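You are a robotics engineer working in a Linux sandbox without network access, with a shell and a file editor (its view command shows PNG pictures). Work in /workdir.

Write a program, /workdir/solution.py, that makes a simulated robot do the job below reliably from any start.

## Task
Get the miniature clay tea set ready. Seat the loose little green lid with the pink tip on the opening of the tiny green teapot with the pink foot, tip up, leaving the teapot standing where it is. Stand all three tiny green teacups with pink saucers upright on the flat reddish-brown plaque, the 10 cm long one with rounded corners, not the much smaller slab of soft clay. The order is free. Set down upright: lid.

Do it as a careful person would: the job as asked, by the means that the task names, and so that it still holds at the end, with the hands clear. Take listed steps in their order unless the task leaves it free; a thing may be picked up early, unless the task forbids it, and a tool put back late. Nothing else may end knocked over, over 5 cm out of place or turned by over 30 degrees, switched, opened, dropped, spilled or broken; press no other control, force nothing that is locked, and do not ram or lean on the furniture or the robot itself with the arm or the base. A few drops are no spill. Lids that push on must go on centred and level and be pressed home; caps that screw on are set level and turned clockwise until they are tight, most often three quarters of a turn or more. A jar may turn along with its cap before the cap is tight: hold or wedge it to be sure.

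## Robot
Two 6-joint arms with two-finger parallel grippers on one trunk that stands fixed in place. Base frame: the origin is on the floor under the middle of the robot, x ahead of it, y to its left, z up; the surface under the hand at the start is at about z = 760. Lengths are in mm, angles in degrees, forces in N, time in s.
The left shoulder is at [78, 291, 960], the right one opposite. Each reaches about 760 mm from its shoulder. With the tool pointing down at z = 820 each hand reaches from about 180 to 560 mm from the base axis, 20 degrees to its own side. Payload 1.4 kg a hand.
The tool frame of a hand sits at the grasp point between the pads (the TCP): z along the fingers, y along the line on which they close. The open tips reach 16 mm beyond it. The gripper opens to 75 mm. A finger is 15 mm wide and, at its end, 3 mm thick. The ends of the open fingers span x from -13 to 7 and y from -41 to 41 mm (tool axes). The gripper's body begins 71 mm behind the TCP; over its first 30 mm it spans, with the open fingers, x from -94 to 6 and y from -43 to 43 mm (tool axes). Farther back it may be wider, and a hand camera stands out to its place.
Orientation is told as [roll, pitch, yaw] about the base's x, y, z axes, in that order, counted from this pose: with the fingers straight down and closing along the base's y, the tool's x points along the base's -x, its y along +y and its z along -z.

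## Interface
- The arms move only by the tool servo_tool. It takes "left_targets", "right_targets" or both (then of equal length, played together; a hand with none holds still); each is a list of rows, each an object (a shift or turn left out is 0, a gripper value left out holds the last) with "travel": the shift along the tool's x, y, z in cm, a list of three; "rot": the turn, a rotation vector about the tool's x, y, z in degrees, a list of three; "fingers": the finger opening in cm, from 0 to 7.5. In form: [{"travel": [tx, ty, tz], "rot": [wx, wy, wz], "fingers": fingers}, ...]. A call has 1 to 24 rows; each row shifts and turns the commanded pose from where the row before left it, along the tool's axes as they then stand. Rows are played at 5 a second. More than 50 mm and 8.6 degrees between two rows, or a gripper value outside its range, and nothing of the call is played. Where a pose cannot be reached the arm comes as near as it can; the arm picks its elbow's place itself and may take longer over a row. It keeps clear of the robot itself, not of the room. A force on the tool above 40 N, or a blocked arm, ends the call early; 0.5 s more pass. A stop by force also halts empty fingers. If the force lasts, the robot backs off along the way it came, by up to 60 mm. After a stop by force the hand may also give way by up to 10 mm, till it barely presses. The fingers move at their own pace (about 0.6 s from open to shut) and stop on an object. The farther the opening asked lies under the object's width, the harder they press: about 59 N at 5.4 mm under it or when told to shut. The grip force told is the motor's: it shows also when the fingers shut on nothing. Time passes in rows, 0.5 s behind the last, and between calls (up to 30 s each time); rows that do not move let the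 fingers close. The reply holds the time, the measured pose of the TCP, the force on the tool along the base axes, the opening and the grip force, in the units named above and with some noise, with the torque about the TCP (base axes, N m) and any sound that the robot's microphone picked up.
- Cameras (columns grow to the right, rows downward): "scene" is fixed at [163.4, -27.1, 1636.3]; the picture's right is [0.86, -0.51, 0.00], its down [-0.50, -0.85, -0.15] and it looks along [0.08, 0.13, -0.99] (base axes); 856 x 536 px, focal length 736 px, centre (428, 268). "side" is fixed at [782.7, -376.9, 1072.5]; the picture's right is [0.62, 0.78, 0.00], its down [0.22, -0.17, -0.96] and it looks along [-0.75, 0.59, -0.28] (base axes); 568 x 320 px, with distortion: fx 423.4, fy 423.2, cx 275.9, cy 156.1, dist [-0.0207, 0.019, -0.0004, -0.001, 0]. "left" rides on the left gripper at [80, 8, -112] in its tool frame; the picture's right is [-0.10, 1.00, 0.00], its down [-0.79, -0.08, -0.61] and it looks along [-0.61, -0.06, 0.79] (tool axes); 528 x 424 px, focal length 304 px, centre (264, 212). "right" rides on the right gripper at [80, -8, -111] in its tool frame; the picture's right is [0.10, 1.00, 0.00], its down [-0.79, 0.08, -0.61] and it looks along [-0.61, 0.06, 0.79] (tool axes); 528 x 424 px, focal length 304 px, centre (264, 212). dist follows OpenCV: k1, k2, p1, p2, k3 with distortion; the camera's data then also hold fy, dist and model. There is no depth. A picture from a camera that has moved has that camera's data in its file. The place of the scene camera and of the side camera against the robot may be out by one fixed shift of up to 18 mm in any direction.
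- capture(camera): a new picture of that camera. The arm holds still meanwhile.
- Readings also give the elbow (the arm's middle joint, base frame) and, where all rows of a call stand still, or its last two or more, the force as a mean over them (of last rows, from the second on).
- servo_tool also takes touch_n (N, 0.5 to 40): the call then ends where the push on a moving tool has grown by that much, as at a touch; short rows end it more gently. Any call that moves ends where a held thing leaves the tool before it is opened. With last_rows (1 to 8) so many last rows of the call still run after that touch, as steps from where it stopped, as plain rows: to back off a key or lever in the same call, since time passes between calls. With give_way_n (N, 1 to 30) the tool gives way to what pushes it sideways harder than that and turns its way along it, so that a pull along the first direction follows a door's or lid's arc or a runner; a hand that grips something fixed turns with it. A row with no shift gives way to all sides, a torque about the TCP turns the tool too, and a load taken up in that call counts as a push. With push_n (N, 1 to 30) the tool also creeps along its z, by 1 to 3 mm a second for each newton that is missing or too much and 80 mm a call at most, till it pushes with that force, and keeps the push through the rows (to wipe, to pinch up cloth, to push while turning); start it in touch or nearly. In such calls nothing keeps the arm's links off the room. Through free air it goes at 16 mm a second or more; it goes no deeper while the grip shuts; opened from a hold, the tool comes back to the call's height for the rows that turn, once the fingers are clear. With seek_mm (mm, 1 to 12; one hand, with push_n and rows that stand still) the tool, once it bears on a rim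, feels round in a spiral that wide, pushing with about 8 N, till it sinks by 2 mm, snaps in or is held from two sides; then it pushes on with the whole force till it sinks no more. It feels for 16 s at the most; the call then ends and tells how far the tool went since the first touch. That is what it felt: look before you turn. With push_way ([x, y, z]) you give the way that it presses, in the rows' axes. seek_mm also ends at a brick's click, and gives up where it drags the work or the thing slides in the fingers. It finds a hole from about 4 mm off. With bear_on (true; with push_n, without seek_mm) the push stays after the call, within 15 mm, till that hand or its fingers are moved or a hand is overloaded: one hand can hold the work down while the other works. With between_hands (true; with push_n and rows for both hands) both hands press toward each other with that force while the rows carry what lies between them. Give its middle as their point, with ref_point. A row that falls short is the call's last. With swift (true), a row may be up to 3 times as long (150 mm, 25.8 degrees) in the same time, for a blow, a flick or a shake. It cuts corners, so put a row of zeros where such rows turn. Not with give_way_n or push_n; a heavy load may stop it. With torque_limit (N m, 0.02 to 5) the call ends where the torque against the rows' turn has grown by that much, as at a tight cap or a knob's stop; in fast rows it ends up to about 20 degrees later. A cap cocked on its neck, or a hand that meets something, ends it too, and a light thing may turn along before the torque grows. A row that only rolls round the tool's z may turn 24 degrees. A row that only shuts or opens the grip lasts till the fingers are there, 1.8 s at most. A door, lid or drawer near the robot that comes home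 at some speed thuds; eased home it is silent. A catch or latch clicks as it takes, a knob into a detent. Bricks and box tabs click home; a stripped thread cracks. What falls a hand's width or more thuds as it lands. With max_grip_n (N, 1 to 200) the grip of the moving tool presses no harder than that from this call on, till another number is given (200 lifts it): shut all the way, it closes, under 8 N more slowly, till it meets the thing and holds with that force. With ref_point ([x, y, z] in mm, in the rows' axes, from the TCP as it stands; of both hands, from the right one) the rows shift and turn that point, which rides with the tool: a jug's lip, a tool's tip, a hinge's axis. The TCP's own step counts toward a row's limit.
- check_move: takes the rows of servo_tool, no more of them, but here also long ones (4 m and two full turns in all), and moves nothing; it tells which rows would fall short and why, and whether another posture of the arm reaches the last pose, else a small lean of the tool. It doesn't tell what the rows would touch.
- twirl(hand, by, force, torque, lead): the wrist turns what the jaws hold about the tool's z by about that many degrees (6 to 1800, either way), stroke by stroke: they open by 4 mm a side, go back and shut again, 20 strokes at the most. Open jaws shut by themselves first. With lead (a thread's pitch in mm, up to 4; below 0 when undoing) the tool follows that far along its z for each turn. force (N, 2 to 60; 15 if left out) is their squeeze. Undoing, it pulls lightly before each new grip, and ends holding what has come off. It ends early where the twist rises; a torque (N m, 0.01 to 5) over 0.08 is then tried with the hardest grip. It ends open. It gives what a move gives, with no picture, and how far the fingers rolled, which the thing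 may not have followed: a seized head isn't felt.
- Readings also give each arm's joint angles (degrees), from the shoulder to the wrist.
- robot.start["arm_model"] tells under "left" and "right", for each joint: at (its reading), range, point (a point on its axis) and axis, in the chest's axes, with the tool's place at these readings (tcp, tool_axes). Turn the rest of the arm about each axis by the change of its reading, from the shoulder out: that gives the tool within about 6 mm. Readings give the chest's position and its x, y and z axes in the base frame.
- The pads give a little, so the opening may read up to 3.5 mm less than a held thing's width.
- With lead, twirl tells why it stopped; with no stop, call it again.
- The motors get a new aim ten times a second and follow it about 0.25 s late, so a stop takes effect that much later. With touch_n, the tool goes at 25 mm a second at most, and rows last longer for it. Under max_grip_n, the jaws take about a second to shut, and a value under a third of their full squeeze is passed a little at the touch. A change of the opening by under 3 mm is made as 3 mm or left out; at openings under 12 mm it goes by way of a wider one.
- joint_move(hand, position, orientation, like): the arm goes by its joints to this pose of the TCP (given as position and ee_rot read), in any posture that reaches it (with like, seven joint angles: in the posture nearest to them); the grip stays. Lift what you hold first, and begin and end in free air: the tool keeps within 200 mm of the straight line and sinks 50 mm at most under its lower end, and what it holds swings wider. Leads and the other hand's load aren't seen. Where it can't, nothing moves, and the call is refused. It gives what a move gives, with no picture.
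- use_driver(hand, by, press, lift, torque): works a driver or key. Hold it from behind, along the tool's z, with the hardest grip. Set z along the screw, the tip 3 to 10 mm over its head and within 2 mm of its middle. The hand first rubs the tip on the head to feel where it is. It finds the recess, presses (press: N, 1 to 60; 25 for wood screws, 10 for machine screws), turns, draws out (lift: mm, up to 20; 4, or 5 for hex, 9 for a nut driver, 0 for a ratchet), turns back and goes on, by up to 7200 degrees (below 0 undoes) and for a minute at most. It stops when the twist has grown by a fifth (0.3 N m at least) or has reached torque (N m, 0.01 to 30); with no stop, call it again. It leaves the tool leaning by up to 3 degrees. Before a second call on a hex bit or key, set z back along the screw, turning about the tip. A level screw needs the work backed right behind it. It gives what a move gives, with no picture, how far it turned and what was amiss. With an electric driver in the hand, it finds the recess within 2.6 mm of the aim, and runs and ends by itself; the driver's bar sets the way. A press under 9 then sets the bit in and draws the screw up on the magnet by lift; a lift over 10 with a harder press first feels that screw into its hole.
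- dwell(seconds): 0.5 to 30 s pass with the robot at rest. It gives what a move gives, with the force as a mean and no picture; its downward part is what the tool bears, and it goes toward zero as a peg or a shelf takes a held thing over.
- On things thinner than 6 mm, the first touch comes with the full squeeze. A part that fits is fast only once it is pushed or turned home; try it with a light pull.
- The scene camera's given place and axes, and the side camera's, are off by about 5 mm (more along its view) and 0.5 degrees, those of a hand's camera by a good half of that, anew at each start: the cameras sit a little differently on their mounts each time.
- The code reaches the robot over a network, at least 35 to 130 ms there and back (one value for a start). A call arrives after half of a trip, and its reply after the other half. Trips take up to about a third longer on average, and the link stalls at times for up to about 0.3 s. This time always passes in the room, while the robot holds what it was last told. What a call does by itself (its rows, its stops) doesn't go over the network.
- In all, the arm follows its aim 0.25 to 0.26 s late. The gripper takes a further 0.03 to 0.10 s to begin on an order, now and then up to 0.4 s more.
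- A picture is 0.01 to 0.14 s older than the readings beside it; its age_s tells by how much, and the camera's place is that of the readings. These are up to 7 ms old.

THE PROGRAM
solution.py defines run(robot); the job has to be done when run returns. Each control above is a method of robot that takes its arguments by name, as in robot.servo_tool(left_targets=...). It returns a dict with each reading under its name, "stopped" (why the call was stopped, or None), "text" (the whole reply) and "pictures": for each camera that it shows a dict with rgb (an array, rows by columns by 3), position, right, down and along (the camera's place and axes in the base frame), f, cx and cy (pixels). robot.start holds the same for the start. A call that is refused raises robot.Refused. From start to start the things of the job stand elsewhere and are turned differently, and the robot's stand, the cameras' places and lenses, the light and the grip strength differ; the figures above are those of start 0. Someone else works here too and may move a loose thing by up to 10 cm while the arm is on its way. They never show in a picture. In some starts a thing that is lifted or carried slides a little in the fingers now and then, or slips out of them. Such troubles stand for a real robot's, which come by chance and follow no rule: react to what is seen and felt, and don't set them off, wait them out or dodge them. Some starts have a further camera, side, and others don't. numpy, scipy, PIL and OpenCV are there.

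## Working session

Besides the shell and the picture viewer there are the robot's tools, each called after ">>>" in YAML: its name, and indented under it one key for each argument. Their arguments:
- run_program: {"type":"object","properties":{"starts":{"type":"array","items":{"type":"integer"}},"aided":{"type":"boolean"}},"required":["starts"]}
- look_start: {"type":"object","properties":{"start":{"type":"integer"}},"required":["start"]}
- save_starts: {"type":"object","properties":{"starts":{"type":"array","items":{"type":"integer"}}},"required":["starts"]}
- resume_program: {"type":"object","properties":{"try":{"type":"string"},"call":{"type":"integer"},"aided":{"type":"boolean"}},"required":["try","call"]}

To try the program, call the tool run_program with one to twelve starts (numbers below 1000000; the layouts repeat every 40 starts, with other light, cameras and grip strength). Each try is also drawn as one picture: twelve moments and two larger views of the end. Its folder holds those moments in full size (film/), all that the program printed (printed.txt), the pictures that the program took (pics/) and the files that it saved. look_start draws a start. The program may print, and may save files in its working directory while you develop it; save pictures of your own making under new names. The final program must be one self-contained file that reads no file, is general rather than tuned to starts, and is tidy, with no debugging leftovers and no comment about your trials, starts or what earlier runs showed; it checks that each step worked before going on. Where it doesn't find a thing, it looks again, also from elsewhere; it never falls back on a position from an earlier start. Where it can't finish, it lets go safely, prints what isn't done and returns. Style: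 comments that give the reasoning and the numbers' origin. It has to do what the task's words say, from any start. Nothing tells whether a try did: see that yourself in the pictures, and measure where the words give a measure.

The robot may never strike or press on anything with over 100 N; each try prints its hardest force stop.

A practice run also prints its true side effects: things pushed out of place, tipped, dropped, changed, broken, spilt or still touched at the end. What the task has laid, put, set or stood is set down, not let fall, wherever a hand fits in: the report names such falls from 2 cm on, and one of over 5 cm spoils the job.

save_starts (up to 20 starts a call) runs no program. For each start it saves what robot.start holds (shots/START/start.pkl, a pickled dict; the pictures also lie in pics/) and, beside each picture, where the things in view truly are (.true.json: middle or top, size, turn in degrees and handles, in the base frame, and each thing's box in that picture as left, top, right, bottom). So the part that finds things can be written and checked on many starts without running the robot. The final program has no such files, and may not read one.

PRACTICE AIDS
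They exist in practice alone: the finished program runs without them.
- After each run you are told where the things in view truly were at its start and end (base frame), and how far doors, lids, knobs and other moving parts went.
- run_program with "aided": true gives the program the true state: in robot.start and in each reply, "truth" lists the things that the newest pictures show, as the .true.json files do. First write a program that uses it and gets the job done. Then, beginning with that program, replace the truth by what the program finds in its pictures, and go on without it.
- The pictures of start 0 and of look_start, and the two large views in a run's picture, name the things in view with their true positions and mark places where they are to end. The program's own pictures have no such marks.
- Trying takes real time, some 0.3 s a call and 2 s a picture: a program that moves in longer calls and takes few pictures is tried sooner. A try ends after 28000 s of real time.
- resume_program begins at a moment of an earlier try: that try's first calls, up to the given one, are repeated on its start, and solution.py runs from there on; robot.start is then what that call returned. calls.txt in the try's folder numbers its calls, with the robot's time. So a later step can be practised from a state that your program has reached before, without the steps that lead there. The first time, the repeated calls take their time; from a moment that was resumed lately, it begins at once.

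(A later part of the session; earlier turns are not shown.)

```bash
cd /workdir && cat src/40_arm.py src/35_fallen.py
```

```text
TIP = np.array([1.2, 0.0, 16.0])
FINGER_TIP = np.array([(x, y, z) for x, z, t in ((6.5, 16, 2.7), (-4.2, 16, 2.7), (6.5, -4, 6.3), (-22.5, -4, 6.3))
                       for y in (0, t)])
BODY = np.array([(x, y, z) for x in (-94, 8) for y in (-45, 45) for z in (-69, -100)])
CAMERA_BOX = np.array([(x, y, z) for x in (60, 100) for y in (-25, 25) for z in (-92, -130)])
PEDESTAL = (175, 897)
FINGER_ROOT = np.r_[FINGER_TIP[4:], [(6.5, 0, -71), (6.5, 38, -71), (-94, 0, -71), (-94, 38, -71)]]


CRUISE = TABLE + 125
SHARES = np.arange(1, 12) / 12
DETOURS = np.r_[np.zeros((1, 3)), circle(0, 35, 8), circle(0, 70, 8)]


class Setback(Exception):
    """A step did not work out.  The hand is put in order and the task is taken up anew."""


def yaw_of(axes):
    return np.degrees(np.arctan2(-axes[0, 1], axes[1, 1]))


def angle_about(axis, a, b):
    return np.degrees(np.arctan2(np.cross(a, b) @ axis, a @ b - (a @ axis) * (b @ axis)))


class Arm:
    def __init__(self, robot, name):
        self.robot, self.name = robot, name
        self.note(robot.start)
        self.aim, self.aim_axes = self.tcp.copy(), self.read_axes.copy()
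        model = robot.start['arm_model'][name]
        used = [k for k, (low, high) in enumerate(model['range']) if high > low]
        self.at, self.limits = np.array(model['at'])[used], np.array(model['range'])[used]
        chest = np.array(robot.start['chest position'])
        self.pivots, self.joint_axes = np.array(model['point'])[used] + chest, unit(np.array(model['axis'])[used])
        self.model_axes = np.array(model['tool_axes']).T
        self.model_wrist = self.pivots[4] + self.joint_axes[4] * ((self.pivots[5] - self.pivots[4]) @ self.joint_axes[4])
        self.wrist = self.model_axes.T @ (self.model_wrist - model['tcp'] - chest)
        picture = robot.start['pictures'][name]
        self.camera_axes = np.array([picture[k] for k in ('right', 'down', 'along')]) @ self.read_axes
        self.camera_told = self.read_axes.T @ (picture['position'] - self.tcp)
        self.camera = self.camera_told.copy()
        self.lean = np.zeros(3)
        self.side = 1 if name == 'left' else -1
        self.calibrated = False
        self.views = []

    def note(self, reply):
        self.tcp = np.array(reply[self.name + '_position'], float)
        self.read_axes = tool_axes(*reply[self.name + '_ee_rot'])
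        self.width = reply[self.name + '_width']

    def heading(self, tcp, axes):
        d = tcp + axes @ self.wrist - self.pivots[0]
        return turn([0, 0, np.degrees(np.arctan2(d[1], d[0]))])

    def error(self, tcp, axes):
        return turn(self.heading(tcp, axes) @ self.lean)

    @property
    def axes(self):
        return self.error(self.tcp, self.read_axes) @ self.read_axes

    @property
    def tip(self):
        return self.tcp + self.axes @ TIP

    @property
    def floor(self):
        """Height of the fingertips' lowest corner."""
        corners = np.array([(x, y * (self.width / 2 + 1), 0) for x in (-5.3, 5.3) for y in (-1, 1)])
        return (self.tip + corners @ self.axes.T)[:, 2].min()

    def joints(self, tip, axes):
        """Joint angles for a pose, or None where the arm is too short."""
        a, p = self.joint_axes, self.pivots
        wrist = tip + axes @ (self.wrist - TIP)
        base = angle_about(a[0], self.model_wrist - p[0], wrist - p[0])
        back = turn(-base * a[0])
        wrist, axes = p[0] + back @ (wrist - p[0]), back @ axes
        pitch = angle_about(a[1], self.model_wrist - p[3], axes[:, 2])
        reach = wrist - turn(pitch * a[1]) @ (self.model_wrist - p[3]) - p[1]
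        upper, fore = p[2] - p[1], p[3] - p[2]
        cosine = (reach @ reach - upper @ upper - fore @ fore) / (2 * np.linalg.norm(upper) * np.linalg.norm(fore))
        if abs(cosine) > 1:
            return None
        elbow = np.degrees(np.arccos(cosine)) - angle_about(a[1], upper, fore)
        shoulder = angle_about(a[1], upper + turn(elbow * a[1]) @ fore, reach)
        axes = turn(-pitch * a[1]) @ axes
        roll = angle_about(a[4], self.model_axes[:, 2], axes[:, 2])
        spin = angle_about(a[5], self.model_axes[:, 0], turn(-roll * a[4]) @ axes[:, 0])
        return self.at + [base, shoulder, elbow, pitch - shoulder - elbow, roll, spin]

    def strain(self, tip, axes):
        """Infinite for a pose that is out of reach; otherwise it grows as the elbow straightens."""
        camera = tip + (CAMERA_BOX - TIP) @ axes.T
        if ((camera[:, 0] < PEDESTAL[0]) & (camera[:, 2] < PEDESTAL[1])).any():
            return np.inf
        angles = self.joints(tip, self.error(tip - axes @ TIP, axes).T @ axes)
        if angles is None or ((angles < self.limits[:, 0] + 4) | (angles > self.limits[:, 1] - 4)).any():
            return np.inf
        return (max(0, 72 - angles[2]) / 12) ** 2

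    def reaches(self, tip, axes):
        return self.strain(tip, axes) < np.inf

    def bearing(self, point):
        return np.degrees(np.arctan2(*(point - self.pivots[0])[1::-1]))

    def outwards(self, point, lean):
        """The turn that points the fingers away from the shoulder by lean degrees."""
        return turn(-lean * turn([0, 0, self.bearing(point)])[:, 1])

    def easy_pose(self, point, offset=np.zeros(3), yaw=0.0):
        """Fingertips and tool axes at an offset from a point, swung about that point as far as it
        eases the arm's reach; or None."""
        poses = {lean: (point + self.outwards(point, lean) @ offset, self.outwards(point, lean) @ tool_axes(0, 0, yaw))
                 for lean in range(-12, 40, 3)}
        cost, lean = min((self.strain(*pose) + (lean / 8) ** 2, lean) for lean, pose in poses.items())
        return poses[lean] if cost < np.inf else None

    def rows_to(self, aim, aim_axes, step):
        """Rows from the commanded pose to another.  The robot keeps only 0.1 mm and 0.1 degrees of a row,
        so the rows are rounded here and each makes up for the one before."""
        start, start_axes = self.aim, self.aim_axes
        spin = turn_of(start_axes.T @ aim_axes)
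        count = max(1, int(np.ceil(max(np.linalg.norm(aim - start) / step, np.linalg.norm(spin) / 7))))
        rows = []
        for share in np.arange(1, count + 1) / count:
            travel = np.round(self.aim_axes.T @ (start + share * (aim - start) - self.aim) / 10, 2)
            rot = np.round(turn_of(self.aim_axes.T @ start_axes @ turn(share * spin)), 1)
            self.aim, self.aim_axes = self.aim + self.aim_axes @ travel * 10, self.aim_axes @ turn(rot)
            rows.append({'travel': travel.tolist(), 'rot': rot.tolist()})
        return rows

    def play(self, rows, **options):
        for k in range(0, len(rows), 24):
            reply = self.robot.servo_tool(**{self.name + '_targets': rows[k:k + 24]}, **options)
            self.note(reply)
            if reply['stopped'] or 'out of reach' in reply['text'] or np.linalg.norm(self.tcp - self.aim) > 28:
                dbg('STOP', reply['stopped'], self.tcp - self.aim)  # dev
                self.aim, self.aim_axes = self.tcp.copy(), self.read_axes.copy()
                raise Setback(reply['stopped'] or 'the arm fell short')
        return reply

    def send(self, aim, aim_axes, step=25.0, fingers=None, rest=0, **options):
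        rows = self.rows_to(aim, aim_axes, step) + [{} for _ in range(rest)]
        if fingers is not None:
            rows[0]['fingers'] = fingers / 10
        return self.play(rows, **options)

    @property
    def trail(self):
        """Where the tool ends after a stroke through free air, from its command."""
        return self.heading(self.tcp, self.read_axes) @ [1.0, 1.2, 0.0135 * apart(self.tcp, self.pivots[0])]

    def aim_for(self, tip):
        """The command at which a stroke through free air leaves the fingertips at that point."""
        return self.tcp + tip - self.tip - self.trail

    def stroke(self, end, aim_axes, height):
        """Comes down to the commanded point end from that much above it, always the same way.
        Returns how far above the command the tool has stayed."""
        top = end + height * UP
        rows = self.rows_to(np.r_[self.aim[:2], top[2]], self.aim_axes, 40)
        for point, pace in ((top + self.heading(self.tcp, self.read_axes) @ [-9, 7, 0], 8), (top, 3), (end, 2.5)):
            rows += self.rows_to(point, aim_axes, pace)
        self.play(rows)
        return self.tcp[2] - self.aim[2]

    def relax(self):
        """Takes the pull off the joints, or they would creep while the fingers move."""
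        self.send(self.tcp, self.read_axes, rest=1)

    def go(self, tip, axes, step, crowding=lambda way: 0, **options):
        """Goes to a pose: straight, or with a shift and a lean on the way where that keeps the hand
        within reach or away from things."""
        def poses(shift, lean):
            return [(start + share * (tip - start) + bulge * shift, self.outwards(tip, bulge * lean) @ start_axes @ turn(share * spin))
                    for share, bulge in zip(SHARES, 1 - abs(2 * SHARES - 1))]

        def cost(detour):
            way = poses(*detour)
            beyond = sum(min(self.strain(*pose), 40) // 16 for pose in way)
            return 5 * beyond + crowding(way) + np.linalg.norm(detour[0]) / 10 + abs(detour[1]) / 10

        start, start_axes = self.tip, self.axes
        spin = turn_of(start_axes.T @ axes)
        shifts = DETOURS if apart(start, tip) > 40 else DETOURS[:1]
        way, detours = [(tip, axes)], [(shift, lean) for shift in shifts for lean in (0, 18, 36, -18)]
        if cost(detours[0]) > 3:
            shift, lean = min(detours, key=cost)
            if shift.any() or lean:
                dbg('detour', shift, lean, cost(detours[0]), cost((shift, lean)))  # dev
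                way.insert(0, poses(shift, lean)[len(SHARES) // 2])
        for tip, axes in way:
            tcp = tip - axes @ TIP
            self.send(tcp, self.error(tcp, axes).T @ axes, step, **options)

    def over(self, tip, axes, z):
        """The easy pose at height z over a pose."""
        return self.easy_pose(np.r_[tip[:2], z], yaw=yaw_of(axes)) or (tip + 30 * UP, axes)

    def fly(self, tip, axes, **options):
        """Goes to a pose; to a distant one by way of the cruising height."""
        if apart(tip, self.tip) > 30:
            for pose in ((self.tip, self.axes), (tip, axes)):
                if pose[0][2] < CRUISE - 30:
                    self.go(*self.over(*pose, CRUISE), 35, **options)
        self.go(tip, axes, 35 if tip[2] > CRUISE - 30 else 20, rest=1, **options)

    def park(self):
        home = np.array([330, 360 * self.side, TABLE + 200])
        if apart(self.tip, home) > 30:
            self.fly(*self.easy_pose(home))

    def press(self, free_lag, step):
        """Steps down until the tool is held up: it no longer follows, and it is well further behind its
        command than in free air."""
        free_lag = np.clip(free_lag, self.trail[2] - 1.5, self.trail[2] + 1.5)
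        for _ in range(10):
            before = self.tcp[2]
            self.nudge(-step * UP)
            if self.tcp[2] - self.aim[2] > free_lag + 2 * step and before - self.tcp[2] < step / 4:
                dbg('press', _, free_lag, self.tcp[2] - self.aim[2])  # dev
                return
        raise Setback('nothing to touch')

    def touch(self, tip):
        """Goes down until the tool is held up, which is expected with the fingertips at that point."""
        self.press(self.stroke(self.aim_for(tip + 5 * UP), self.aim_axes, 15), 2.5)
        self.relax()

    def nudge(self, shift, step=2.5, **options):
        return self.send(self.aim + shift, self.aim_axes, step=step, **options)

    def grip(self, width, force=None):
        return self.send(self.aim, self.aim_axes, fingers=width, rest=3, **({'max_grip_n': force} if force else {}))

    def look(self):
        picture = self.robot.capture(camera=self.name)['pictures'][self.name]
        self.read_axes = np.array([picture[k] for k in ('right', 'down', 'along')]).T @ self.camera_axes
        self.tcp = picture['position'] - self.read_axes @ self.camera_told
        return self.view_of(picture)

    def view_of(self, picture):
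        """A picture just taken as a view, with what the gripper hides marked."""
        tcp, axes = self.tcp, self.axes
        view = View(picture, tcp + axes @ self.camera, self.camera_axes @ axes.T)
        view.picture = picture
        for side in (1, -1):
            for piece in (FINGER_TIP, FINGER_ROOT):
                view.cover(tcp + ((piece + [0, self.width / 2, 0]) * [1, side, 1]) @ axes.T, mask=view.hidden)
        view.cover(tcp + BODY @ axes.T, mask=view.hidden)
        return view


OLIVE, PINK = (1, 0), (0, 1)
Body = namedtuple('Body', 'discs weights tilts width')
BODIES = {
    'lid': Body([(colour, lathe(profile, 20) - 4.6 * UP) for colour, profile in (
        (OLIVE, [(3.4, 0), (3.4, 3)]), (OLIVE, bead(5.85, 4.6, 2.8, 2.05)), (OLIVE, bead(4.45, 7.9, 2.5, 1.65)),
        (PINK, bead(1.6, LID_TIP, 1.6, 1.8)))], (1, 4), (0, 54, 118), 11.7),
    'cup': Body([(colour, lathe(profile, 20) - 1.4 * UP) for colour, profile in (
        (PINK, bead(7.75, 1.4, 1.4, 1.4)), (OLIVE, [(4.8, 2.8), (4.8, 8.6)]), (PINK, bead(5.5, CUP_RIM, 1.1, 1.1)),
        (OLIVE, [(3.25, CUP_RIM + 0.6)]))], (1, 1), (0, 105, 180), 15.5),
}


def tipped(axis):
    """The shortest turn that takes an upright thing's axis there."""
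    return turn([0, 0, np.degrees(np.arctan2(axis[1], axis[0]))]) @ turn([0, np.degrees(np.arccos(axis[2])), 0])


def resting_height(body, axis):
    return -min((points @ tipped(axis)[2]).min() for _, points in body.discs)


def attitudes(body, step):
    return [turn([0, 0, azimuth]) @ turn([0, tilt, 0]) @ UP for tilt in body.tilts for azimuth in range(0, 360 if tilt % 180 else 1, step)]


def match(view, body, foot, axes, reach):
    """Draws a body, with each of these axes, over the picture within reach (mm) of a point on its floor.
    Returns for each axis how well it agrees (1 at best), and the point on the floor under its widest disc."""
    scale, uv = view.scale(foot + 6 * UP) / 3, view.project(foot + 6 * UP)
    half, more = 48, int(3 * reach)
    grid = uv + scale * np.stack(np.mgrid[-half - more:half + more + 1, -half - more:half + more + 1][::-1], -1)
    clear = is_clear(view.hidden, grid.reshape(-1, 2)).reshape(grid.shape[:2] + (1,))
    seen = np.dstack([sample(view.channel(name), grid) / 0.3 for name in ('is olive', 'is pink')]).clip(0, 1)
    gain = np.float32((2 * seen - 1) * clear * body.weights)
    scores, feet = [], []
    for axis in axes:
        height = resting_height(body, axis)
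        centre = view.at_height(uv, foot[2] + height)
        image = np.zeros((2 * half + 1, 2 * half + 1, 2), np.float32)
        for colour, points in body.discs[::1 if axis @ (view.position - centre) > 0 else -1]:
            corners = (view.project(centre + points @ tipped(axis).T) - uv) / scale + half
            cv2.fillConvexPoly(image, cv2.convexHull(np.int32(corners * 8)), colour, shift=3)
        _, score, _, (x, y) = cv2.minMaxLoc(cv2.matchTemplate(gain, image, cv2.TM_CCORR))
        there = np.maximum(gain[y:y + len(image), x:x + len(image)], 0).sum()
        scores.append(score / max(there, (image * body.weights).sum()))
        feet.append(view.at_height(uv + scale * (np.array([x, y]) - more), foot[2] + height) - height * UP)
    return np.array(scores), feet


def without_pot(view, centre, half):
    """A copy of a view in which the teapot, if it stands within half (mm) of centre, counts as hidden."""
    view = copy(view)
    for thing in find_things(view, centre, half):
        if thing.kind == 'pot':
            view.hidden = view.cover(thing.foot + POT['parts'][0][1], mask=view.cover(thing.foot + POT_BODY))
    return view


def find_fallen(view, kind, centre, half):
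    """The things of that kind within half (mm) of centre that lie on their side or top."""
    body, found = BODIES[kind], []
    axes = attitudes(body, 30)
    colour = view.from_above((view.channel('is olive') + view.channel('is pink')) * (view.hidden == 0), centre + 6 * UP, half)
    _, _, stats, middles = cv2.connectedComponentsWithStats(np.uint8(colour > 0.17))
    for area, middle in zip(stats[:, cv2.CC_STAT_AREA], middles):
        if 0.4 < area / body.width ** 2 < 1.8:
            scores, feet = match(view, body, centre + np.r_[middle - half, 0], axes, 8)
            if scores.max() > 0.3:
                found.append(Thing('fallen ' + kind, scores.max(), feet[scores.argmax()]))
    return found


def new_spots(before, after):
    """Points on the table where the later of two pictures of a fixed camera shows a patch of green or
    pink that the earlier one lacks."""
    old, new = [view.channel('is olive') + view.channel('is pink') for view in (before, after)]
    gain = cv2.GaussianBlur(new - cv2.dilate(old, np.ones((3, 3))), (0, 0), 2)
    peaks = (gain == cv2.dilate(gain, np.ones((15, 15)))) & (gain > 0.08)
    return after.at_height(np.argwhere(peaks)[:, ::-1] + 0.5, TABLE + 6)
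```

```bash
cd /workdir && cat src/10_vision.py src/20_fit.py src/30_find.py
```

```text
from collections import namedtuple
from copy import copy

import numpy as np
import cv2
from scipy.optimize import least_squares
from scipy.spatial.transform import Rotation

TABLE = 760.0
UP = np.array([0.0, 0.0, 1.0])
DOWN_POSE = np.diag([-1.0, 1.0, -1.0])


def turn(degrees):
    """Rotation matrix of a rotation vector in degrees."""
    return Rotation.from_rotvec(np.radians(degrees)).as_matrix()


def turn_of(matrix):
    return np.degrees(Rotation.from_matrix(matrix).as_rotvec())


def tool_axes(roll, pitch, yaw):
    return Rotation.from_euler('xyz', [roll, pitch, yaw], degrees=True).as_matrix() @ DOWN_POSE


def unit(v):
    return v / np.linalg.norm(v, axis=-1, keepdims=True)


def apart(a, b):
    """Distance seen from above."""
    return float(np.hypot(*(a - b)[:2]))


def bead(radius, height, half_width, half_height):
    """Profile (r, z) of a rounded rim that reaches out to radius at height."""
    t = np.radians(np.arange(-90, 91, 15))
    return np.c_[radius - half_width * (1 - np.cos(t)), height + half_height * np.sin(t)]


def lathe(profile, n=48):
    """Surface points of a profile (r, z) turned about the z axis."""
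    t = np.arange(n) * 2 * np.pi / n
    return np.array([(r * np.cos(a), r * np.sin(a), z) for r, z in profile for a in t])


def sample(image, uv):
    uv = np.asarray(uv, np.float32) - 0.5
    return cv2.remap(image, uv[..., 0], uv[..., 1], cv2.INTER_CUBIC, borderMode=cv2.BORDER_REPLICATE)


COLOURS = {
    'dark': lambda r, g, b: -(r + g + b) / 3,
    'olive': lambda r, g, b: g - b,
    'pink': lambda r, g, b: (r + b) / 2 - g,
    'not pink': lambda r, g, b: g - (r + b) / 2,
    'coral': lambda r, g, b: r - g - np.maximum(b - g, 0),
    'red': lambda r, g, b: r - (g + b) / 2,
    'is pink': lambda r, g, b: ((np.minimum(r, 1.5 * b) - g - 2 * np.maximum(b - r, 0)) / (r + 15)).clip(0, 1),
    'is olive': lambda r, g, b: ((g - b - np.maximum(r - g, 0)) / (np.maximum(r, g) + 15)).clip(0, 1),
    'tip': lambda r, g, b: ((r - g + np.minimum(b - g, 0) / 2) / (r + 15)).clip(0, 1),
    'plain': lambda r, g, b: (np.minimum(np.minimum(r, g), b) + 5) / np.maximum(np.maximum(r, g), b).clip(60),
    'wood': lambda r, g, b: (abs((g - b) / (r - b).clip(1) - 0.58) < 0.17) * (abs(b / (r + 1) - 0.52) < 0.2) * np.float32(1),
    'is red': lambda r, g, b: ((r - g - abs(g - b)) / (r + 15)).clip(0, 1),
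}


class View:
    def __init__(self, picture, position=None, axes=None):
        rgb = np.asarray(picture['rgb'], np.float32)
        some = rgb[::4, ::4].reshape(-1, 3)
        top = some.max(1)
        greyness = some.min(1) / (top + 1) * (top >= 0.9 * np.median(top))
        self.rgb = rgb * 150 / np.median(some[greyness >= min(0.68, np.percentile(greyness, 90))], axis=0)
        self.f = picture['f']
        self.centre = np.array([picture['cx'], picture['cy']], float)
        self.position = np.array(picture['position'], float) if position is None else position
        self.axes = np.array([picture[k] for k in ('right', 'down', 'along')], float) if axes is None else axes
        self.hidden = np.zeros(self.rgb.shape[:2], np.uint8)
        self._channels = {}

    def project(self, points):
        v = (np.asarray(points) - self.position) @ self.axes.T
        return self.centre + self.f * v[..., :2] / v[..., 2:]

    def ray(self, uv):
        v = (np.asarray(uv, float) - self.centre) / self.f
        return unit(np.concatenate([v, np.ones(v.shape[:-1] + (1,))], -1) @ self.axes)

    def at_height(self, uv, z):
        d = self.ray(uv)
        return self.position + d * (z - self.position[2]) / d[..., 2:]

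    def scale(self, point):
        return self.f / ((point - self.position) @ self.axes[2])

    def channel(self, name):
        if name == 'open' and name not in self._channels:
            bare = np.uint8((self.channel('plain') > 0.7) | (self.channel('wood') > 0))
            self._channels[name] = cv2.erode(cv2.medianBlur(bare, 3), np.ones((9, 9), np.uint8))
        if name not in self._channels:
            r, g, b = np.moveaxis(cv2.GaussianBlur(self.rgb, (0, 0), 0.5), 2, 0)
            self._channels[name] = np.ascontiguousarray(COLOURS[name](r, g, b))
            if name == 'plain':
                self._channels[name][self.hidden > 0] = 0
        return self._channels[name]

    def values(self, name, points):
        """A channel's values where these points show; 0 for those that are hidden or out of view."""
        uv = self.project(points)
        seen = is_clear(self.hidden, uv) & ((points - self.position) @ self.axes[2] > 0)
        x, y = np.where(seen, uv.T, 0).astype(int)
        return self.channel(name)[y, x] * seen

    def from_above(self, image, centre, half):
        """The image laid on the level plane through centre: 1 px a mm, x along the columns."""
        corners = np.array([(0, 0), (1, 0), (1, 1), (0, 1)]) * 20.0
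        uv = self.project(centre + np.c_[corners, np.zeros(4)]) - 0.5
        warp = cv2.getPerspectiveTransform(np.float32(corners + half), np.float32(uv))
        return cv2.warpPerspective(image, warp, (2 * half + 1,) * 2, flags=cv2.INTER_LINEAR | cv2.WARP_INVERSE_MAP)

    def cover(self, points, grow=2, mask=None):
        mask = self.hidden.copy() if mask is None else mask
        hull = cv2.convexHull(np.round((self.project(points) - 0.5) * 8).astype(np.int32))
        cv2.fillConvexPoly(mask, hull, 1, shift=3)
        cv2.polylines(mask, [hull], True, 1, 2 * grow, shift=3)
        return mask


def is_clear(mask, uv):
    x, y = np.floor(uv).astype(int).T
    inside = (x > 2) & (y > 2) & (x < mask.shape[1] - 3) & (y < mask.shape[0] - 3)
    return inside & (mask[np.where(inside, y, 0), np.where(inside, x, 0)] == 0)


def find_edges(image, uv, normals, reach):
    s = np.arange(-reach - 2, reach + 2.01, 0.25)
    values = sample(image, uv[:, None] + normals[:, None] * s[None, :, None])
    fall, s = values[:, :-4] - values[:, 4:], s[2:-2]
    best = (fall * (abs(s) <= reach)).argmax(1)
    strength = fall[np.arange(len(uv)), best]
    weight = np.maximum(fall - 0.5 * strength[:, None], 0) * (abs(s - s[best][:, None]) < 2)
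    shift = (weight * s).sum(1) / np.maximum(weight.sum(1), 1e-6)
    return uv + normals * shift[:, None], strength


def outline(view, points, n=48):
    t = (np.arange(n) + 0.5) * 2 * np.pi / n
    normals = np.c_[np.cos(t), np.sin(t)]
    return (view.project(points) @ normals.T).argmax(0), normals


def rounded_slab(length, width, corner, profile):
    """Points [perimeter, profile, 3] of a rounded rectangle; profile holds (outward, z) pairs."""
    a, b = length / 2 - corner, width / 2 - corner
    path = []
    for k, (sx, sy) in enumerate(((1, 1), (-1, 1), (-1, -1), (1, -1))):
        for t in np.radians(k * 90 + np.array([11, 34, 56, 79])):
            path.append((sx * a, sy * b, np.cos(t), np.sin(t)))
        normal = ((0, 1), (-1, 0), (0, -1), (1, 0))[k]
        for s in np.linspace(1, -1, 10 if k % 2 else 16):
            path.append((sx * a, sy * b * s, *normal) if k % 2 else (sx * a * s, sy * b, *normal))
    return np.array([[(x + nx * (corner + r), y + ny * (corner + r), z) for r, z in profile]
                     for x, y, nx, ny in path])


LID = dict(parts=[('olive', lathe(np.r_[bead(3.4, 0.6, 0.6, 0.6), bead(5.85, 4.6, 2.8, 2.05), bead(4.45, 7.9, 2.5, 1.65)]), None)],
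           anchor=4.6)
LID_TIP = 11.0
MOUTH_HEIGHT = 21.7
POT_BODY = lathe(np.r_[bead(8.2, 14.5, 4, 8), [(8.2, 21.1)]], 16)
POT = dict(parts=[('pink', lathe(bead(11.77, 3.6, 2.5, 2.5)), POT_BODY),
                  ('coral', lathe(bead(8.03, MOUTH_HEIGHT, 1.3, 1.3)), None)], anchor=MOUTH_HEIGHT)
MOUTH = dict(parts=[('dark', lathe([(4.02, MOUTH_HEIGHT)]), None)], anchor=MOUTH_HEIGHT)
SEAT = MOUTH_HEIGHT - 2.55
SEATED_LID = LID['parts'][0][1] + SEAT * UP
CLOSED_POT = dict(parts=[('pink', POT['parts'][0][1], np.r_[POT_BODY, SEATED_LID]), ('coral', POT['parts'][1][1], SEATED_LID)],
                  anchor=MOUTH_HEIGHT)
CUP_RIM = 9.5
CUP = dict(parts=[('not pink', lathe([(3.25, CUP_RIM)]), None)], anchor=CUP_RIM)
PLAQUE = dict(points=rounded_slab(100, 70, 12, bead(0, 3, 1.5, 3)), channel='red')


def contours(view, shape, foot):
    """For each part of a shape that is in sight: its channel, its outline's points about the foot, their normals."""
    for k, (channel, surface, blocker) in enumerate(shape['parts']):
        if 'imprint' in shape:
            points, normals = shape['imprint'][k]
        else:
            index, normals = outline(view, foot + surface)
            points = surface[index]
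        ok = is_clear(view.hidden if blocker is None else view.cover(foot + blocker), view.project(foot + points))
        yield view.channel(channel), points[ok], normals[ok]


def trace(view, shape, foot, reach):
    """For each part the points whose edge is found, those edges and their normals; and how many points were sought."""
    marks, sought = [], 0
    for image, points, normals in contours(view, shape, foot):
        sought += len(points)
        edges, ok = view.project(foot + points), np.zeros(len(points), bool)
        if len(points):
            edges, strength = find_edges(image, edges, normals, reach)
            ok = strength > max(2.5, 0.3 * np.percentile(strength, 75))
        marks.append((points[ok], edges[ok], normals[ok]))
    return marks, sought


def align(view, shape, foot, reach):
    """Shifts a shape by whole pixels, up to reach, to where its outline lies on the most edges."""
    shifts = np.mgrid[-reach:reach + 1, -reach:reach + 1].reshape(2, -1).T
    score = -1e-3 * np.linalg.norm(shifts, axis=1)
    for image, points, normals in contours(view, shape, foot):
        if len(points):
            uv = view.project(foot + points) + shifts[:, None]
            score += np.tanh((sample(image, uv - normals) - sample(image, uv + normals)) / 20).sum(1)
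    return foot + shifts[score.argmax()] @ view.axes[:2] / view.scale(foot + shape['anchor'] * UP)


def fit_round(view, shape, foot, fixed_range=False, search=7):
    """Fits a turned body's outline.  Returns its foot and the share of the outline that agrees."""
    start = foot = align(view, shape, foot, search)
    along = unit(foot + shape['anchor'] * UP - view.position)
    stiffness = 30.0 if fixed_range else 0.03
    for reach in (3, 2, 1.5):
        marks, seen = trace(view, shape, foot, reach)
        points, edges, normals = map(np.concatenate, zip(*marks))
        if len(points) < 10:
            return start, 0.0

        def misfit(x):
            return np.r_[((view.project(x + points) - edges) * normals).sum(1), stiffness * (x - start) @ along]

        result = least_squares(misfit, foot, loss='soft_l1' if reach > 2 else 'cauchy', f_scale=0.4)
        foot = result.x
    return foot, (abs(result.fun[:-1]) < 0.7).sum() / seen


def imprint(view, shape, foot):
    """The shape with its outline as this picture shows it, lumps and all."""
    marks = []
    for points, edges, normals in trace(view, shape, foot, 2)[0]:
        shift = (edges - view.project(foot + points)) @ view.axes[:2]
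        marks.append((points + shift / view.scale(foot + points)[:, None], normals))
    return dict(shape, imprint=marks)


def spot(view, channel, point, reach, radius):
    """Centre (px) and strength of the best round spot of that radius within reach (mm) of a point."""
    scale, uv = view.scale(point), view.project(point)
    s = np.arange(-reach - 4 * radius, reach + 4 * radius + 0.01, 0.2)
    grid = np.stack(np.meshgrid(s, s), -1)
    patch = sample(view.channel(channel), uv + grid * scale)
    score = cv2.GaussianBlur(patch, (0, 0), 3 * radius) - cv2.GaussianBlur(patch, (0, 0), 7 * radius)
    score[np.linalg.norm(grid, axis=2) > reach] = 0
    best = grid.reshape(-1, 2)[score.argmax()]
    weight = np.maximum(score - 0.6 * score.max(), 1e-9) * (np.linalg.norm(grid - best, axis=2) < 1.5 * radius)
    return uv + scale * (grid * weight[..., None]).sum((0, 1)) / weight.sum(), score.max()


def fit_slab(view, shape, centre, yaw, tilt_weight=0.3):
    """Fits a rounded slab.  Returns centre, yaw, the turn that tilts it, and the share that agrees."""
    def axes(x):
        return turn([x[4], x[5], 0]) @ turn([0, 0, x[3]])

    x = np.r_[centre, yaw, 0, 0]
    count = len(shape['points'])
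    for reach in (8, 5, 3, 2):
        uv = view.project(x[:3] + shape['points'] @ axes(x).T)
        middle = uv.mean(1)
        tangent = np.roll(middle, -1, 0) - np.roll(middle, 1, 0)
        normals = unit(np.c_[-tangent[:, 1], tangent[:, 0]])
        index = (uv * normals[:, None]).sum(2).argmax(1)
        points, uv = shape['points'][np.arange(count), index], uv[np.arange(count), index]
        found, strength = find_edges(view.channel(shape['channel']), uv, normals, reach)
        ok = is_clear(view.hidden, uv) & (strength > 2)
        if ok.sum() < 20:
            return centre, yaw, np.eye(3), 0.0

        def misfit(y):
            error = ((view.project(y[:3] + points @ axes(y).T) - found) * normals).sum(1)
            return np.r_[error[ok], 0.02 * (y[:3] - centre), tilt_weight * y[4:]]

        result = least_squares(misfit, x, loss='soft_l1' if reach > 3 else 'cauchy', f_scale=0.5)
        x = result.x
    return x[:3], x[3], turn([x[4], x[5], 0]), (abs(result.fun[:-5]) < 0.8).sum() / count


def finger_outline(width):
    points, tangents, signs = [], [], []
    edges = (((6.5, 2.7, 16), (6.5, 5.5, 0), 0.15, 1, 8, 1), ((6.5, 0, 16), (6.5, 2.7, 16), 0.35, 0.65, 3, 1),
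             ((6.5, 0, 16), (-4.2, 0, 16), 0.3, 0.85, 4, -1), ((-4.2, 0, 16), (-13.3, 0, 6), 0.15, 1, 5, -1))
    for side in (1, -1):
        for a, b, first, last, n, outward in edges:
            a, b = [(np.array(v) + [0, width / 2, 0]) * [1, side, 1] for v in (a, b)]
            points += [a + s * (b - a) for s in np.linspace(first, last, n)]
            tangents += [unit(b - a)] * n
            signs += [side * outward] * n
    return np.array(points), np.array(tangents), np.array(signs)


def fit_mount(picture, axes, told, width):
    """Place of the hand's camera in the tool frame, from the outline of the open fingertips."""
    view = View(picture, told, axes)
    points, tangents, signs = finger_outline(width)
    uv = view.project(points)
    t = view.project(points + tangents) - uv
    normals = unit(np.c_[t[:, 1], -t[:, 0]]) * signs[:, None]
    dark = view.channel('dark')
    shifts = np.mgrid[-16:17, -16:17].reshape(2, -1).T
    trial = uv + shifts[:, None]
    score = np.log((10 - sample(dark, trial + 1.5 * normals)) / (10 - sample(dark, trial - 1.5 * normals)))
    place = told - shifts[score.clip(-0.3, 0.4).sum(1).argmax()] @ axes[:2] / view.scale(points[0])
    for reach in (4, 2, 1.5):
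        found, strength = find_edges(dark, view.project(points - place + told), normals, reach)

        def misfit(x):
            error = ((view.project(points - x + told) - found) * normals).sum(1)
            return np.r_[error * (strength > 4), 0.05 * (x - told)]

        result = least_squares(misfit, place, loss='soft_l1' if reach > 2 else 'cauchy', f_scale=0.25)
        place = result.x
    return place, np.mean((abs(result.fun[:-3]) < 0.5) & (strength > 4))


def level(view, foot, height, floor):
    """Slides a thing along the line of sight to its point at that height until it stands on the floor."""
    return view.at_height(view.project(foot + height * UP), floor + height) - height * UP


CUES = {
    'pot': (('is red', 22, 7, 45, 0.07, 0.16), ('is pink', 22, 6, 75, 0.28, 0.15), ('is olive', 21, 2, 50, 0.05, 0.2),
            ('is pink', 4, 10, 75, 0.25, 0.45), ('is pink', 4, 19, 80, 0.35, 0.2)),
    'cup': (('is pink', 9.5, 4.6, 15, 0.13, 0.28), ('is pink', 2, 6.3, 85, 0.2, 0.38), ('is pink', 9.5, 1, 30, 0.45, 0.25),
            ('is pink', 7, 16, 85, 0.3, 0.15)),
    'lid': (('is olive', 6, 3.7, 35, 0.08, 0.2), ('tip', 11, 0.7, 50, 0.08, 0.24), ('plain', 5, 10, 7, 0.5, 0.7),
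            ('plain', 5, 14, 20, 0.5, 0.7)),
}


Thing = namedtuple('Thing', 'kind score foot')


def circle(centre, radius, n=36):
    t = np.arange(n) * 2 * np.pi / n
    return centre + radius * np.c_[np.cos(t), np.sin(t), np.zeros(n)]


def find_things(view, centre, half):
    """The upright things within half (mm) of centre, best first."""
    found = []
    for kind, cues in CUES.items():
        y, x = np.mgrid[20:2 * half + 21, 20:2 * half + 21].reshape(2, -1)
        score, spare = np.ones(len(x)), np.zeros(len(x))
        for channel, height, radius, percent, none, full in cues:
            above = view.from_above(view.channel(channel), centre + height * UP, half + 20)
            dx, dy, _ = np.round(circle(0, radius, 16)).astype(int).T
            values = np.sort(above[y[:, None] + dy, x[:, None] + dx])[:, round(percent * 0.15)]
            mark = (values - none) / (full - none)
            score, spare = score * mark.clip(0, 1), spare + mark
            x, y, score, spare = [a[score > 0.7] for a in (x, y, score, spare)]
        score = score * (1 + 0.02 * spare)
        for k in np.argsort(-score)[:(score > 0.85).sum()]:
            foot = centre + [x[k] - half - 20, y[k] - half - 20, 0]
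            if all(apart(foot, other.foot) > (30 if kind == 'pot' else 12) for other in found if other.kind == kind):
                found.append(Thing(kind, score[k], foot))
    return sorted(found, key=lambda thing: -thing.score)


def is_on_red(view, foot):
    return np.median(view.values('is red', circle(foot + 5 * UP, 13))) > 0.17


def handle_direction(view, foot):
    """Where a cup's handle points, in degrees.  If it does not show, it is behind the cup."""
    ring = np.mean([view.values('olive', circle(foot + 6.5 * UP, r)) for r in (7.5, 8.5, 9.5)], 0)
    peak = ring - np.maximum(np.roll(ring, 3), np.roll(ring, -3))
    return 10.0 * peak.argmax() if peak.max() > 8 else np.degrees(np.arctan2(*(foot - view.position)[1::-1]))


def rectangles(mask, centre):
    """For each patch of a mask that is laid out about centre: the middle, length, width and direction of
    the rectangle round it, and the share of it that the patch fills."""
    mask = cv2.morphologyEx(np.uint8(mask), cv2.MORPH_OPEN, np.ones((5, 5), np.uint8))
    for contour in cv2.findContours(mask, cv2.RETR_EXTERNAL, cv2.CHAIN_APPROX_SIMPLE)[0]:
        (x, y), (a, b), angle = cv2.minAreaRect(contour)
        middle = centre + [x - len(mask) // 2, y - len(mask) // 2, 0]
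        yield middle, max(a, b), min(a, b), angle + (90 if a < b else 0), cv2.contourArea(contour) / max(a * b, 1)


def find_plaque(view, centre, half):
    """Middle of the plaque's underside and the direction of its long side, or None."""
    red = view.from_above(view.channel('is red'), centre + 5 * UP, half) > 0.17
    for middle, length, width, yaw, fill in rectangles(red, centre):
        if abs(length - 100) < 15 and abs(width - 70) < 12 and fill > 0.8:
            return middle, yaw
    return None


def nearest_wall(view, foot):
    """The outward normal of the tray's wall next to a point, and how far outside the tray the point lies."""
    wood = cv2.medianBlur(np.uint8(view.from_above(view.channel('wood'), foot + 8 * UP, 130) > 0.5), 5)
    walls = [(np.zeros(3), np.inf)]
    for middle, length, width, yaw, _ in rectangles(wood, foot):
        if width > 30:
            axes = turn([0, 0, yaw])
            local = ((foot - middle) @ axes)[:2]
            gaps = abs(local) - (length / 2, width / 2)
            walls.append((axes[:, gaps.argmax()] * np.sign(local[gaps.argmax()]), gaps.max()))
    return min(walls, key=lambda wall: wall[1])


def bare_spot(view, channel, least, wanted, room):
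    """A point near wanted, at its height, round which a channel is above least, if possible for as far as
    room; or None.  1 mm more of room is worth 6 mm of distance."""
    bare = cv2.medianBlur(np.uint8(view.channel(channel) > least), 3) & (view.hidden == 0)
    clear = cv2.distanceTransform(view.from_above(bare, wanted, 110), cv2.DIST_L2, 5)[30:-30, 30:-30].ravel()
    y, x = np.mgrid[-80:81, -80:81].reshape(2, -1)
    best = (6 * np.minimum(clear, room) - np.hypot(x, y)).argmax()
    return wanted + [x[best], y[best], 0] if clear[best] > 11 else None
```

```bash
cd /workdir && cat src/dev_wrap.py src/dev_over.py src/dev_slip.py src/dev_cock.py; cat res.py; cat pics.py; cat an54.py; for s in 61 63 66 72; do echo == $s; tail -25 runs/034_start$s/dbg.txt | cut -c1-150; done
```

```text
import pickle, traceback, sys
np.set_printoptions(precision=2, suppress=True, linewidth=200)
LOG, LINES, LAST, SEEN, SCENES = [], [], {}, {}, []
def dbg(*a):
    LINES.append('%3d %5.0f ' % (len(LOG), LAST.get('time_s', 0)) + ' '.join('%.2f' % x if isinstance(x, (float, np.floating)) else str(x) for x in a))
class Spy:
    def __init__(self, robot): self.r = robot
    def __getattr__(self, k):
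        f = getattr(self.r, k)
        if k not in ('capture', 'servo_tool'): return f
        def g(**kw):
            r = f(**kw); LAST.update(r)
            if kw.get('camera') == 'scene': SCENES.append((r['pictures']['scene'], r.get('truth', [])))
            if 'out of reach' in r['text']: dbg('   text', r['text'][:200].replace('\n', ' '))
            for t in r.get('truth', []):
                if ('teacup' in t['name'] or 'teapot' in t['name']) and t.get('tilt', 0) > 9 and k == 'capture':
                    s = (t['name'][5:15], tuple(t['centre']), t['tilt'])
                    if s not in SEEN: SEEN[s] = 1; dbg('   tilt', *s)
            for key in r:
                if 'sound' in key and r[key]: dbg('   sound', r[key])
            return r
        return g
_look, _run = Arm.look, run
def look(self):
    v = _look(self)
    LOG.append(dict(tag=sys._getframe(1).f_code.co_name, picture=v.picture, position=v.position, axes=v.axes, tool=self.axes, tip=self.tip,
                    hidden=v.hidden.copy(), width=self.width, truth=LAST.get('truth', []), arm=self.name))
    return v
Arm.look = look
def run(robot):
    try:
        _run(Spy(robot))
    except Exception:
        print(traceback.format_exc()[-600:])
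    finally:
        pickle.dump(LOG, open('log.pkl', 'wb')); pickle.dump(SCENES, open('scenes.pkl', 'wb')); open('dbg.txt', 'w').write('\n'.join(LINES) + '\n')
        print(len(LOG), 'pictures;', '; '.join(l[18:60] for l in LINES if 'SETBACK' in l))


_past, N = Job.look_past_lid, [0, 0]
def look_past_lid(self):
    view = _past(self)
    N[0] += 1
    if N[1] < 2 and N[0] >= 2:
        N[0] = 0; N[1] += 1
        arm = self.arm
        rng = np.random.default_rng(int(arm.tcp[0] * 10))
        arm.nudge(np.r_[rng.normal(0, 4, 2), 6], fingers=24, rest=3); arm.grip(0)
        raise Setback('dropped on purpose')
    return view
Job.look_past_lid = look_past_lid
Job.cups_left = lambda self: None


_carry, DROPS = Job.carry, {'lid': 1, 'cup': 2}
def carry(self, foot, axes):
    arm, kind = self.arm, self.load.kind
    if DROPS[kind] and sys._getframe(1).f_code.co_name in ('seat_lid', 'move_cup'):
        DROPS[kind] -= 1
        rng = np.random.default_rng(int(arm.tcp[0] * 10)); start = self.held; share = rng.uniform(0.15, 0.85)
        mid = np.r_[(start + share * (foot - start))[:2], foot[2]]
        pose = arm.axes @ turn(share * turn_of(arm.axes.T @ axes))
        _carry(self, mid, pose)
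        pose = pose @ turn([0, -25 * (kind == 'cup'), 0])
        if arm.reaches(arm.tip, pose): arm.go(arm.tip, pose, 20)
        rows = arm.rows_to(arm.aim + 30 * unit((foot - start) * [1, 1, 0]), arm.aim_axes, 15); rows[0]['fingers'] = 2.4
        arm.play(rows + [{}]); arm.grip(0); dbg('DROP', kind)
        raise Setback('dropped on purpose')
    _carry(self, foot, axes)
Job.carry = carry


_past, COCK = Job.look_past_lid, [0, 0]
_press = Arm.press
def press(self, *a):
    _press(self, *a)
    COCK[0] = sys._getframe(1).f_code.co_name == 'seat_lid'
Arm.press = press
def look_past_lid(self):
    view = _past(self)
    if COCK[0] and COCK[1] < 2:
        COCK[0] = 0; COCK[1] += 1
        self.arm.relax(); self.let_go()
        raise Setback('released on purpose')
    return view
Job.look_past_lid = look_past_lid
Job.cups_left = lambda self: None
"""Outcome of aided runs from the logged truth."""
import pickle,glob,sys,numpy as np
for f in sorted(glob.glob(f'runs/{sys.argv[1]}*/dbg.txt')):
    L=open(f).read().splitlines();n=sum('stroke' in l for l in L);m=len({tuple(l.split()[1:4:2]) for l in L if 'straddle' in l})
    g=lambda k,i:[l.split()[i] for l in L if l.split()[2]==k]
    print(f.split('/')[1],'strokes',n,'straddles',m,'w',*g('shut',3),'pushed',*g('pushed',3),'sits',*g('sits',3),'floor',*g('floor',3),'|',' ; '.join(' '.join(l.split())[:70] for l in L if any(k in l for k in('SETBACK','sound','tilt')))[:500])
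from dv import *
import sys
# usage: pics.py half  run:idx,idx run:idx ...
half=int(sys.argv[1]);ims=[];lab=[]
for a in sys.argv[2:]:
    r,I=a.split(':');L=pickle.load(open(glob.glob(f'runs/{r[:3]}_start{r[4:]}/log.pkl')[0],'rb'))
    for i in eval('['+I.replace('-',',*range(',0)+']'):
        d=L[i];v=vw(d)
        ims.append(cv2.resize(crop(v,v.tip+[0,0,-5],half,4,gain=1.3),(200,200),interpolation=cv2.INTER_AREA) if half else cv2.resize(v.rgb.clip(0,255).astype('uint8')[...,::-1],(330,265)));lab.append(f"{r[4:]}.{i} {d['tag'][:9]}")
montage(ims,min(len(ims),8 if half else 4),'v/a.png',lab)
from dv import *
import sys
ims=[];lab=[];neg=[]
for f in sorted(glob.glob('runs/033*/log.pkl'))+['runs/034_start61/log.pkl','runs/034_start72/log.pkl']:
    L=pickle.load(open(f,'rb'))[:75];pot=lid=None
    for i,d in enumerate(L):
        for t in d['truth']:
            if t['name']=='clay teapot':pot=np.array(t['centre'])*[1,1,0]+[0,0,760]
            if t['name']=='clay teapot lid':lid=np.array(t['centre'])
        if d['tag'] not in('observe','visit','set_upright') or pot is None or apart(pot,d['tip'])>110 or d['arm']!='left':continue
        v=without_pot(vw(d),pot,40);masked=v.hidden.sum()>d['hidden'].sum()
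        T=[(round(t.score,2),round(apart(t.foot,pot)),round(apart(t.foot,lid))) for t in find_fallen(v,'lid',pot,60) if apart(t.foot,pot)<36]
        if '034' in f and lid[2]<770 and apart(lid,pot)<30:
            print(f[5:16],i,d['tag'],masked,T)
            if len(ims)<16 and i%2:
                c=crop(v,pot+10*UP,45,2,gain=1.3);ims.append(cv2.resize(c,(200,200)));lab.append('%s.%d'%(f[14:16],i))
        elif T:neg.append((T,f[5:16],i,masked))
print(neg);montage(ims,8,'v/a.png',lab)
== 61
 56   180 strays [[451.0, 154.0]]
 73   215 SETBACK no lid is where it seemed to be
 73   219 strays [[451.0, 154.0]]
105   320 SETBACK no lid is to be seen
105   322 strays [[451.0, 154.0]]
122   358 SETBACK no lid is where it seemed to be
122   362 strays [[451.0, 154.0]]
150   456 SETBACK no lid is to be seen
150   459 strays [[451.0, 154.0]]
167   495 SETBACK no lid is where it seemed to be
167   499 strays [[451.0, 154.0]]
185   536 SETBACK no lid is where it seemed to be
185   541 strays [[451.0, 154.0]]
219   645 SETBACK no lid is to be seen
219   647 strays [[451.0, 154.0]]
236   683 SETBACK no lid is where it seemed to be
236   688 strays [[451.0, 154.0]]
253   723 SETBACK no lid is where it seemed to be
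253   728 strays [[451.0, 154.0]]
289   842 SETBACK no lid is to be seen
289   845 strays [[451.0, 154.0]]
306   884 SETBACK no lid is where it seemed to be
306   888 strays [[451.0, 154.0]]
338   995 SETBACK no lid is to be seen
338   998 strays [[451.0, 154.0]]
== 63
 46   213 strays [[584.0, 74.0]]
 51   229 turn 118.00 -20.00 inf -32 -20.00 32 -30.00
 51   229 SETBACK the toppled thing lies out of reach
 51   236 strays [[584.0, 74.0]]
 57   254 turn 118.00 -30.00 inf -32 -30.00 32 -37.50
 57   254 SETBACK the toppled thing lies out of reach
 57   262 strays [[584.0, 74.0]]
 62   279 turn 118.00 -30.00 inf -32 -30.00 32 -37.50
 62   279 SETBACK the toppled thing lies out of reach
 62   286 strays [[584.0, 74.0]]
 67   303 turn 118.00 -30.00 inf -32 -30.00 32 -15.00
 67   303 SETBACK the toppled thing lies out of reach
 67   310 strays [[584.0, 74.0]]
 72   327 turn 118.00 -20.00 inf -32 -20.00 32 -15.00
 72   327 SETBACK the toppled thing lies out of reach
 72   334 strays [[584.0, 74.0]]
 77   351 turn 118.00 -30.00 inf -32 -30.00 32 -37.50
 77   351 SETBACK the toppled thing lies out of reach
 77   359 strays [[584.0, 74.0]]
 82   375 turn 118.00 -20.00 inf -32 -20.00 32 -37.50
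 82   375 SETBACK the toppled thing lies out of reach
 82   383 strays [[584.0, 74.0]]
 87   400 turn 118.00 -30.00 inf -32 -30.00 32 -22.50
 87   400 SETBACK the toppled thing lies out of reach
 87   408 strays [[584.0, 74.0]]
== 66
 46   193 strays [[694.0, 345.0]]
 51   208 turn 118.00 10.00 inf -32 10.00 32 0.00
 51   208 SETBACK the toppled thing lies out of reach
 51   215 strays [[694.0, 345.0]]
 57   233 turn 118.00 20.00 inf -32 20.00 32 7.50
 57   233 SETBACK the toppled thing lies out of reach
 57   240 strays [[694.0, 345.0]]
 62   255 turn 118.00 20.00 inf -32 20.00 32 7.50
 62   255 SETBACK the toppled thing lies out of reach
 62   262 strays [[694.0, 345.0]]
 67   278 turn 118.00 10.00 inf -32 10.00 32 0.00
 67   278 SETBACK the toppled thing lies out of reach
 67   285 strays [[694.0, 345.0]]
 72   300 turn 118.00 20.00 inf -32 20.00 32 7.50
 72   300 SETBACK the toppled thing lies out of reach
 72   307 strays [[694.0, 345.0]]
 77   322 turn 118.00 20.00 inf -32 20.00 32 0.00
 77   322 SETBACK the toppled thing lies out of reach
 77   329 strays [[694.0, 345.0]]
 82   344 turn 118.00 20.00 inf -32 20.00 32 7.50
 82   344 SETBACK the toppled thing lies out of reach
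 82   352 strays [[694.0, 345.0]]
 87   367 turn 118.00 0.00 inf -32 0.00 32 7.50
 87   367 SETBACK the toppled thing lies out of reach
 87   374 strays [[694.0, 345.0]]
== 72
 76   365 strays [[403.0, 237.0], [422.0, 214.0], [432.0, 222.0], [452.0, 218.0]]
 81   380 turn 118.00 -170.00 36.70 32 10.00 -32 60.00
 82   383 match 0.09 [-16.81  -1.92   0.  ]
 82   383 SETBACK the toppled lid has moved
 82   389 strays [[402.0, 236.0], [422.0, 214.0], [432.0, 222.0]]
 87   403 turn 118.00 -170.00 36.60 32 10.00 -32 -67.50
 88   407 match 0.09 [-17.03  -1.37   0.  ]
 88   407 SETBACK the toppled lid has moved
 88   413 strays [[403.0, 237.0], [422.0, 214.0], [432.0, 222.0], [452.0, 218.0]]
 93   428 turn 118.00 -170.00 36.69 32 10.00 -32 60.00
 94   431 match 0.09 [-16.69  -1.66   0.  ]
 94   431 SETBACK the toppled lid has moved
 94   437 strays [[403.0, 238.0], [422.0, 214.0], [432.0, 222.0], [452.0, 218.0]]
 99   452 turn 118.00 -170.00 36.68 32 10.00 -32 60.00
100   456 match 0.09 [-18.4   -1.48   0.  ]
100   456 SETBACK the toppled lid has moved
100   462 strays [[403.0, 238.0], [422.0, 214.0], [432.0, 222.0]]
105   476 turn 118.00 -170.00 36.69 32 10.00 -32 60.00
106   480 match 0.09 [-17.08  -1.94   0.  ]
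106   480 SETBACK the toppled lid has moved
106   485 strays [[403.0, 237.0], [422.0, 214.0], [432.0, 222.0], [452.0, 218.0]]
111   500 turn 118.00 -170.00 36.56 32 10.00 -32 -67.50
112   504 match 0.09 [-16.59  -1.03   0.  ]
112   504 SETBACK the toppled lid has moved
112   510 strays [[404.0, 236.0], [422.0, 214.0], [432.0, 222.0], [452.0, 218.0]]
```

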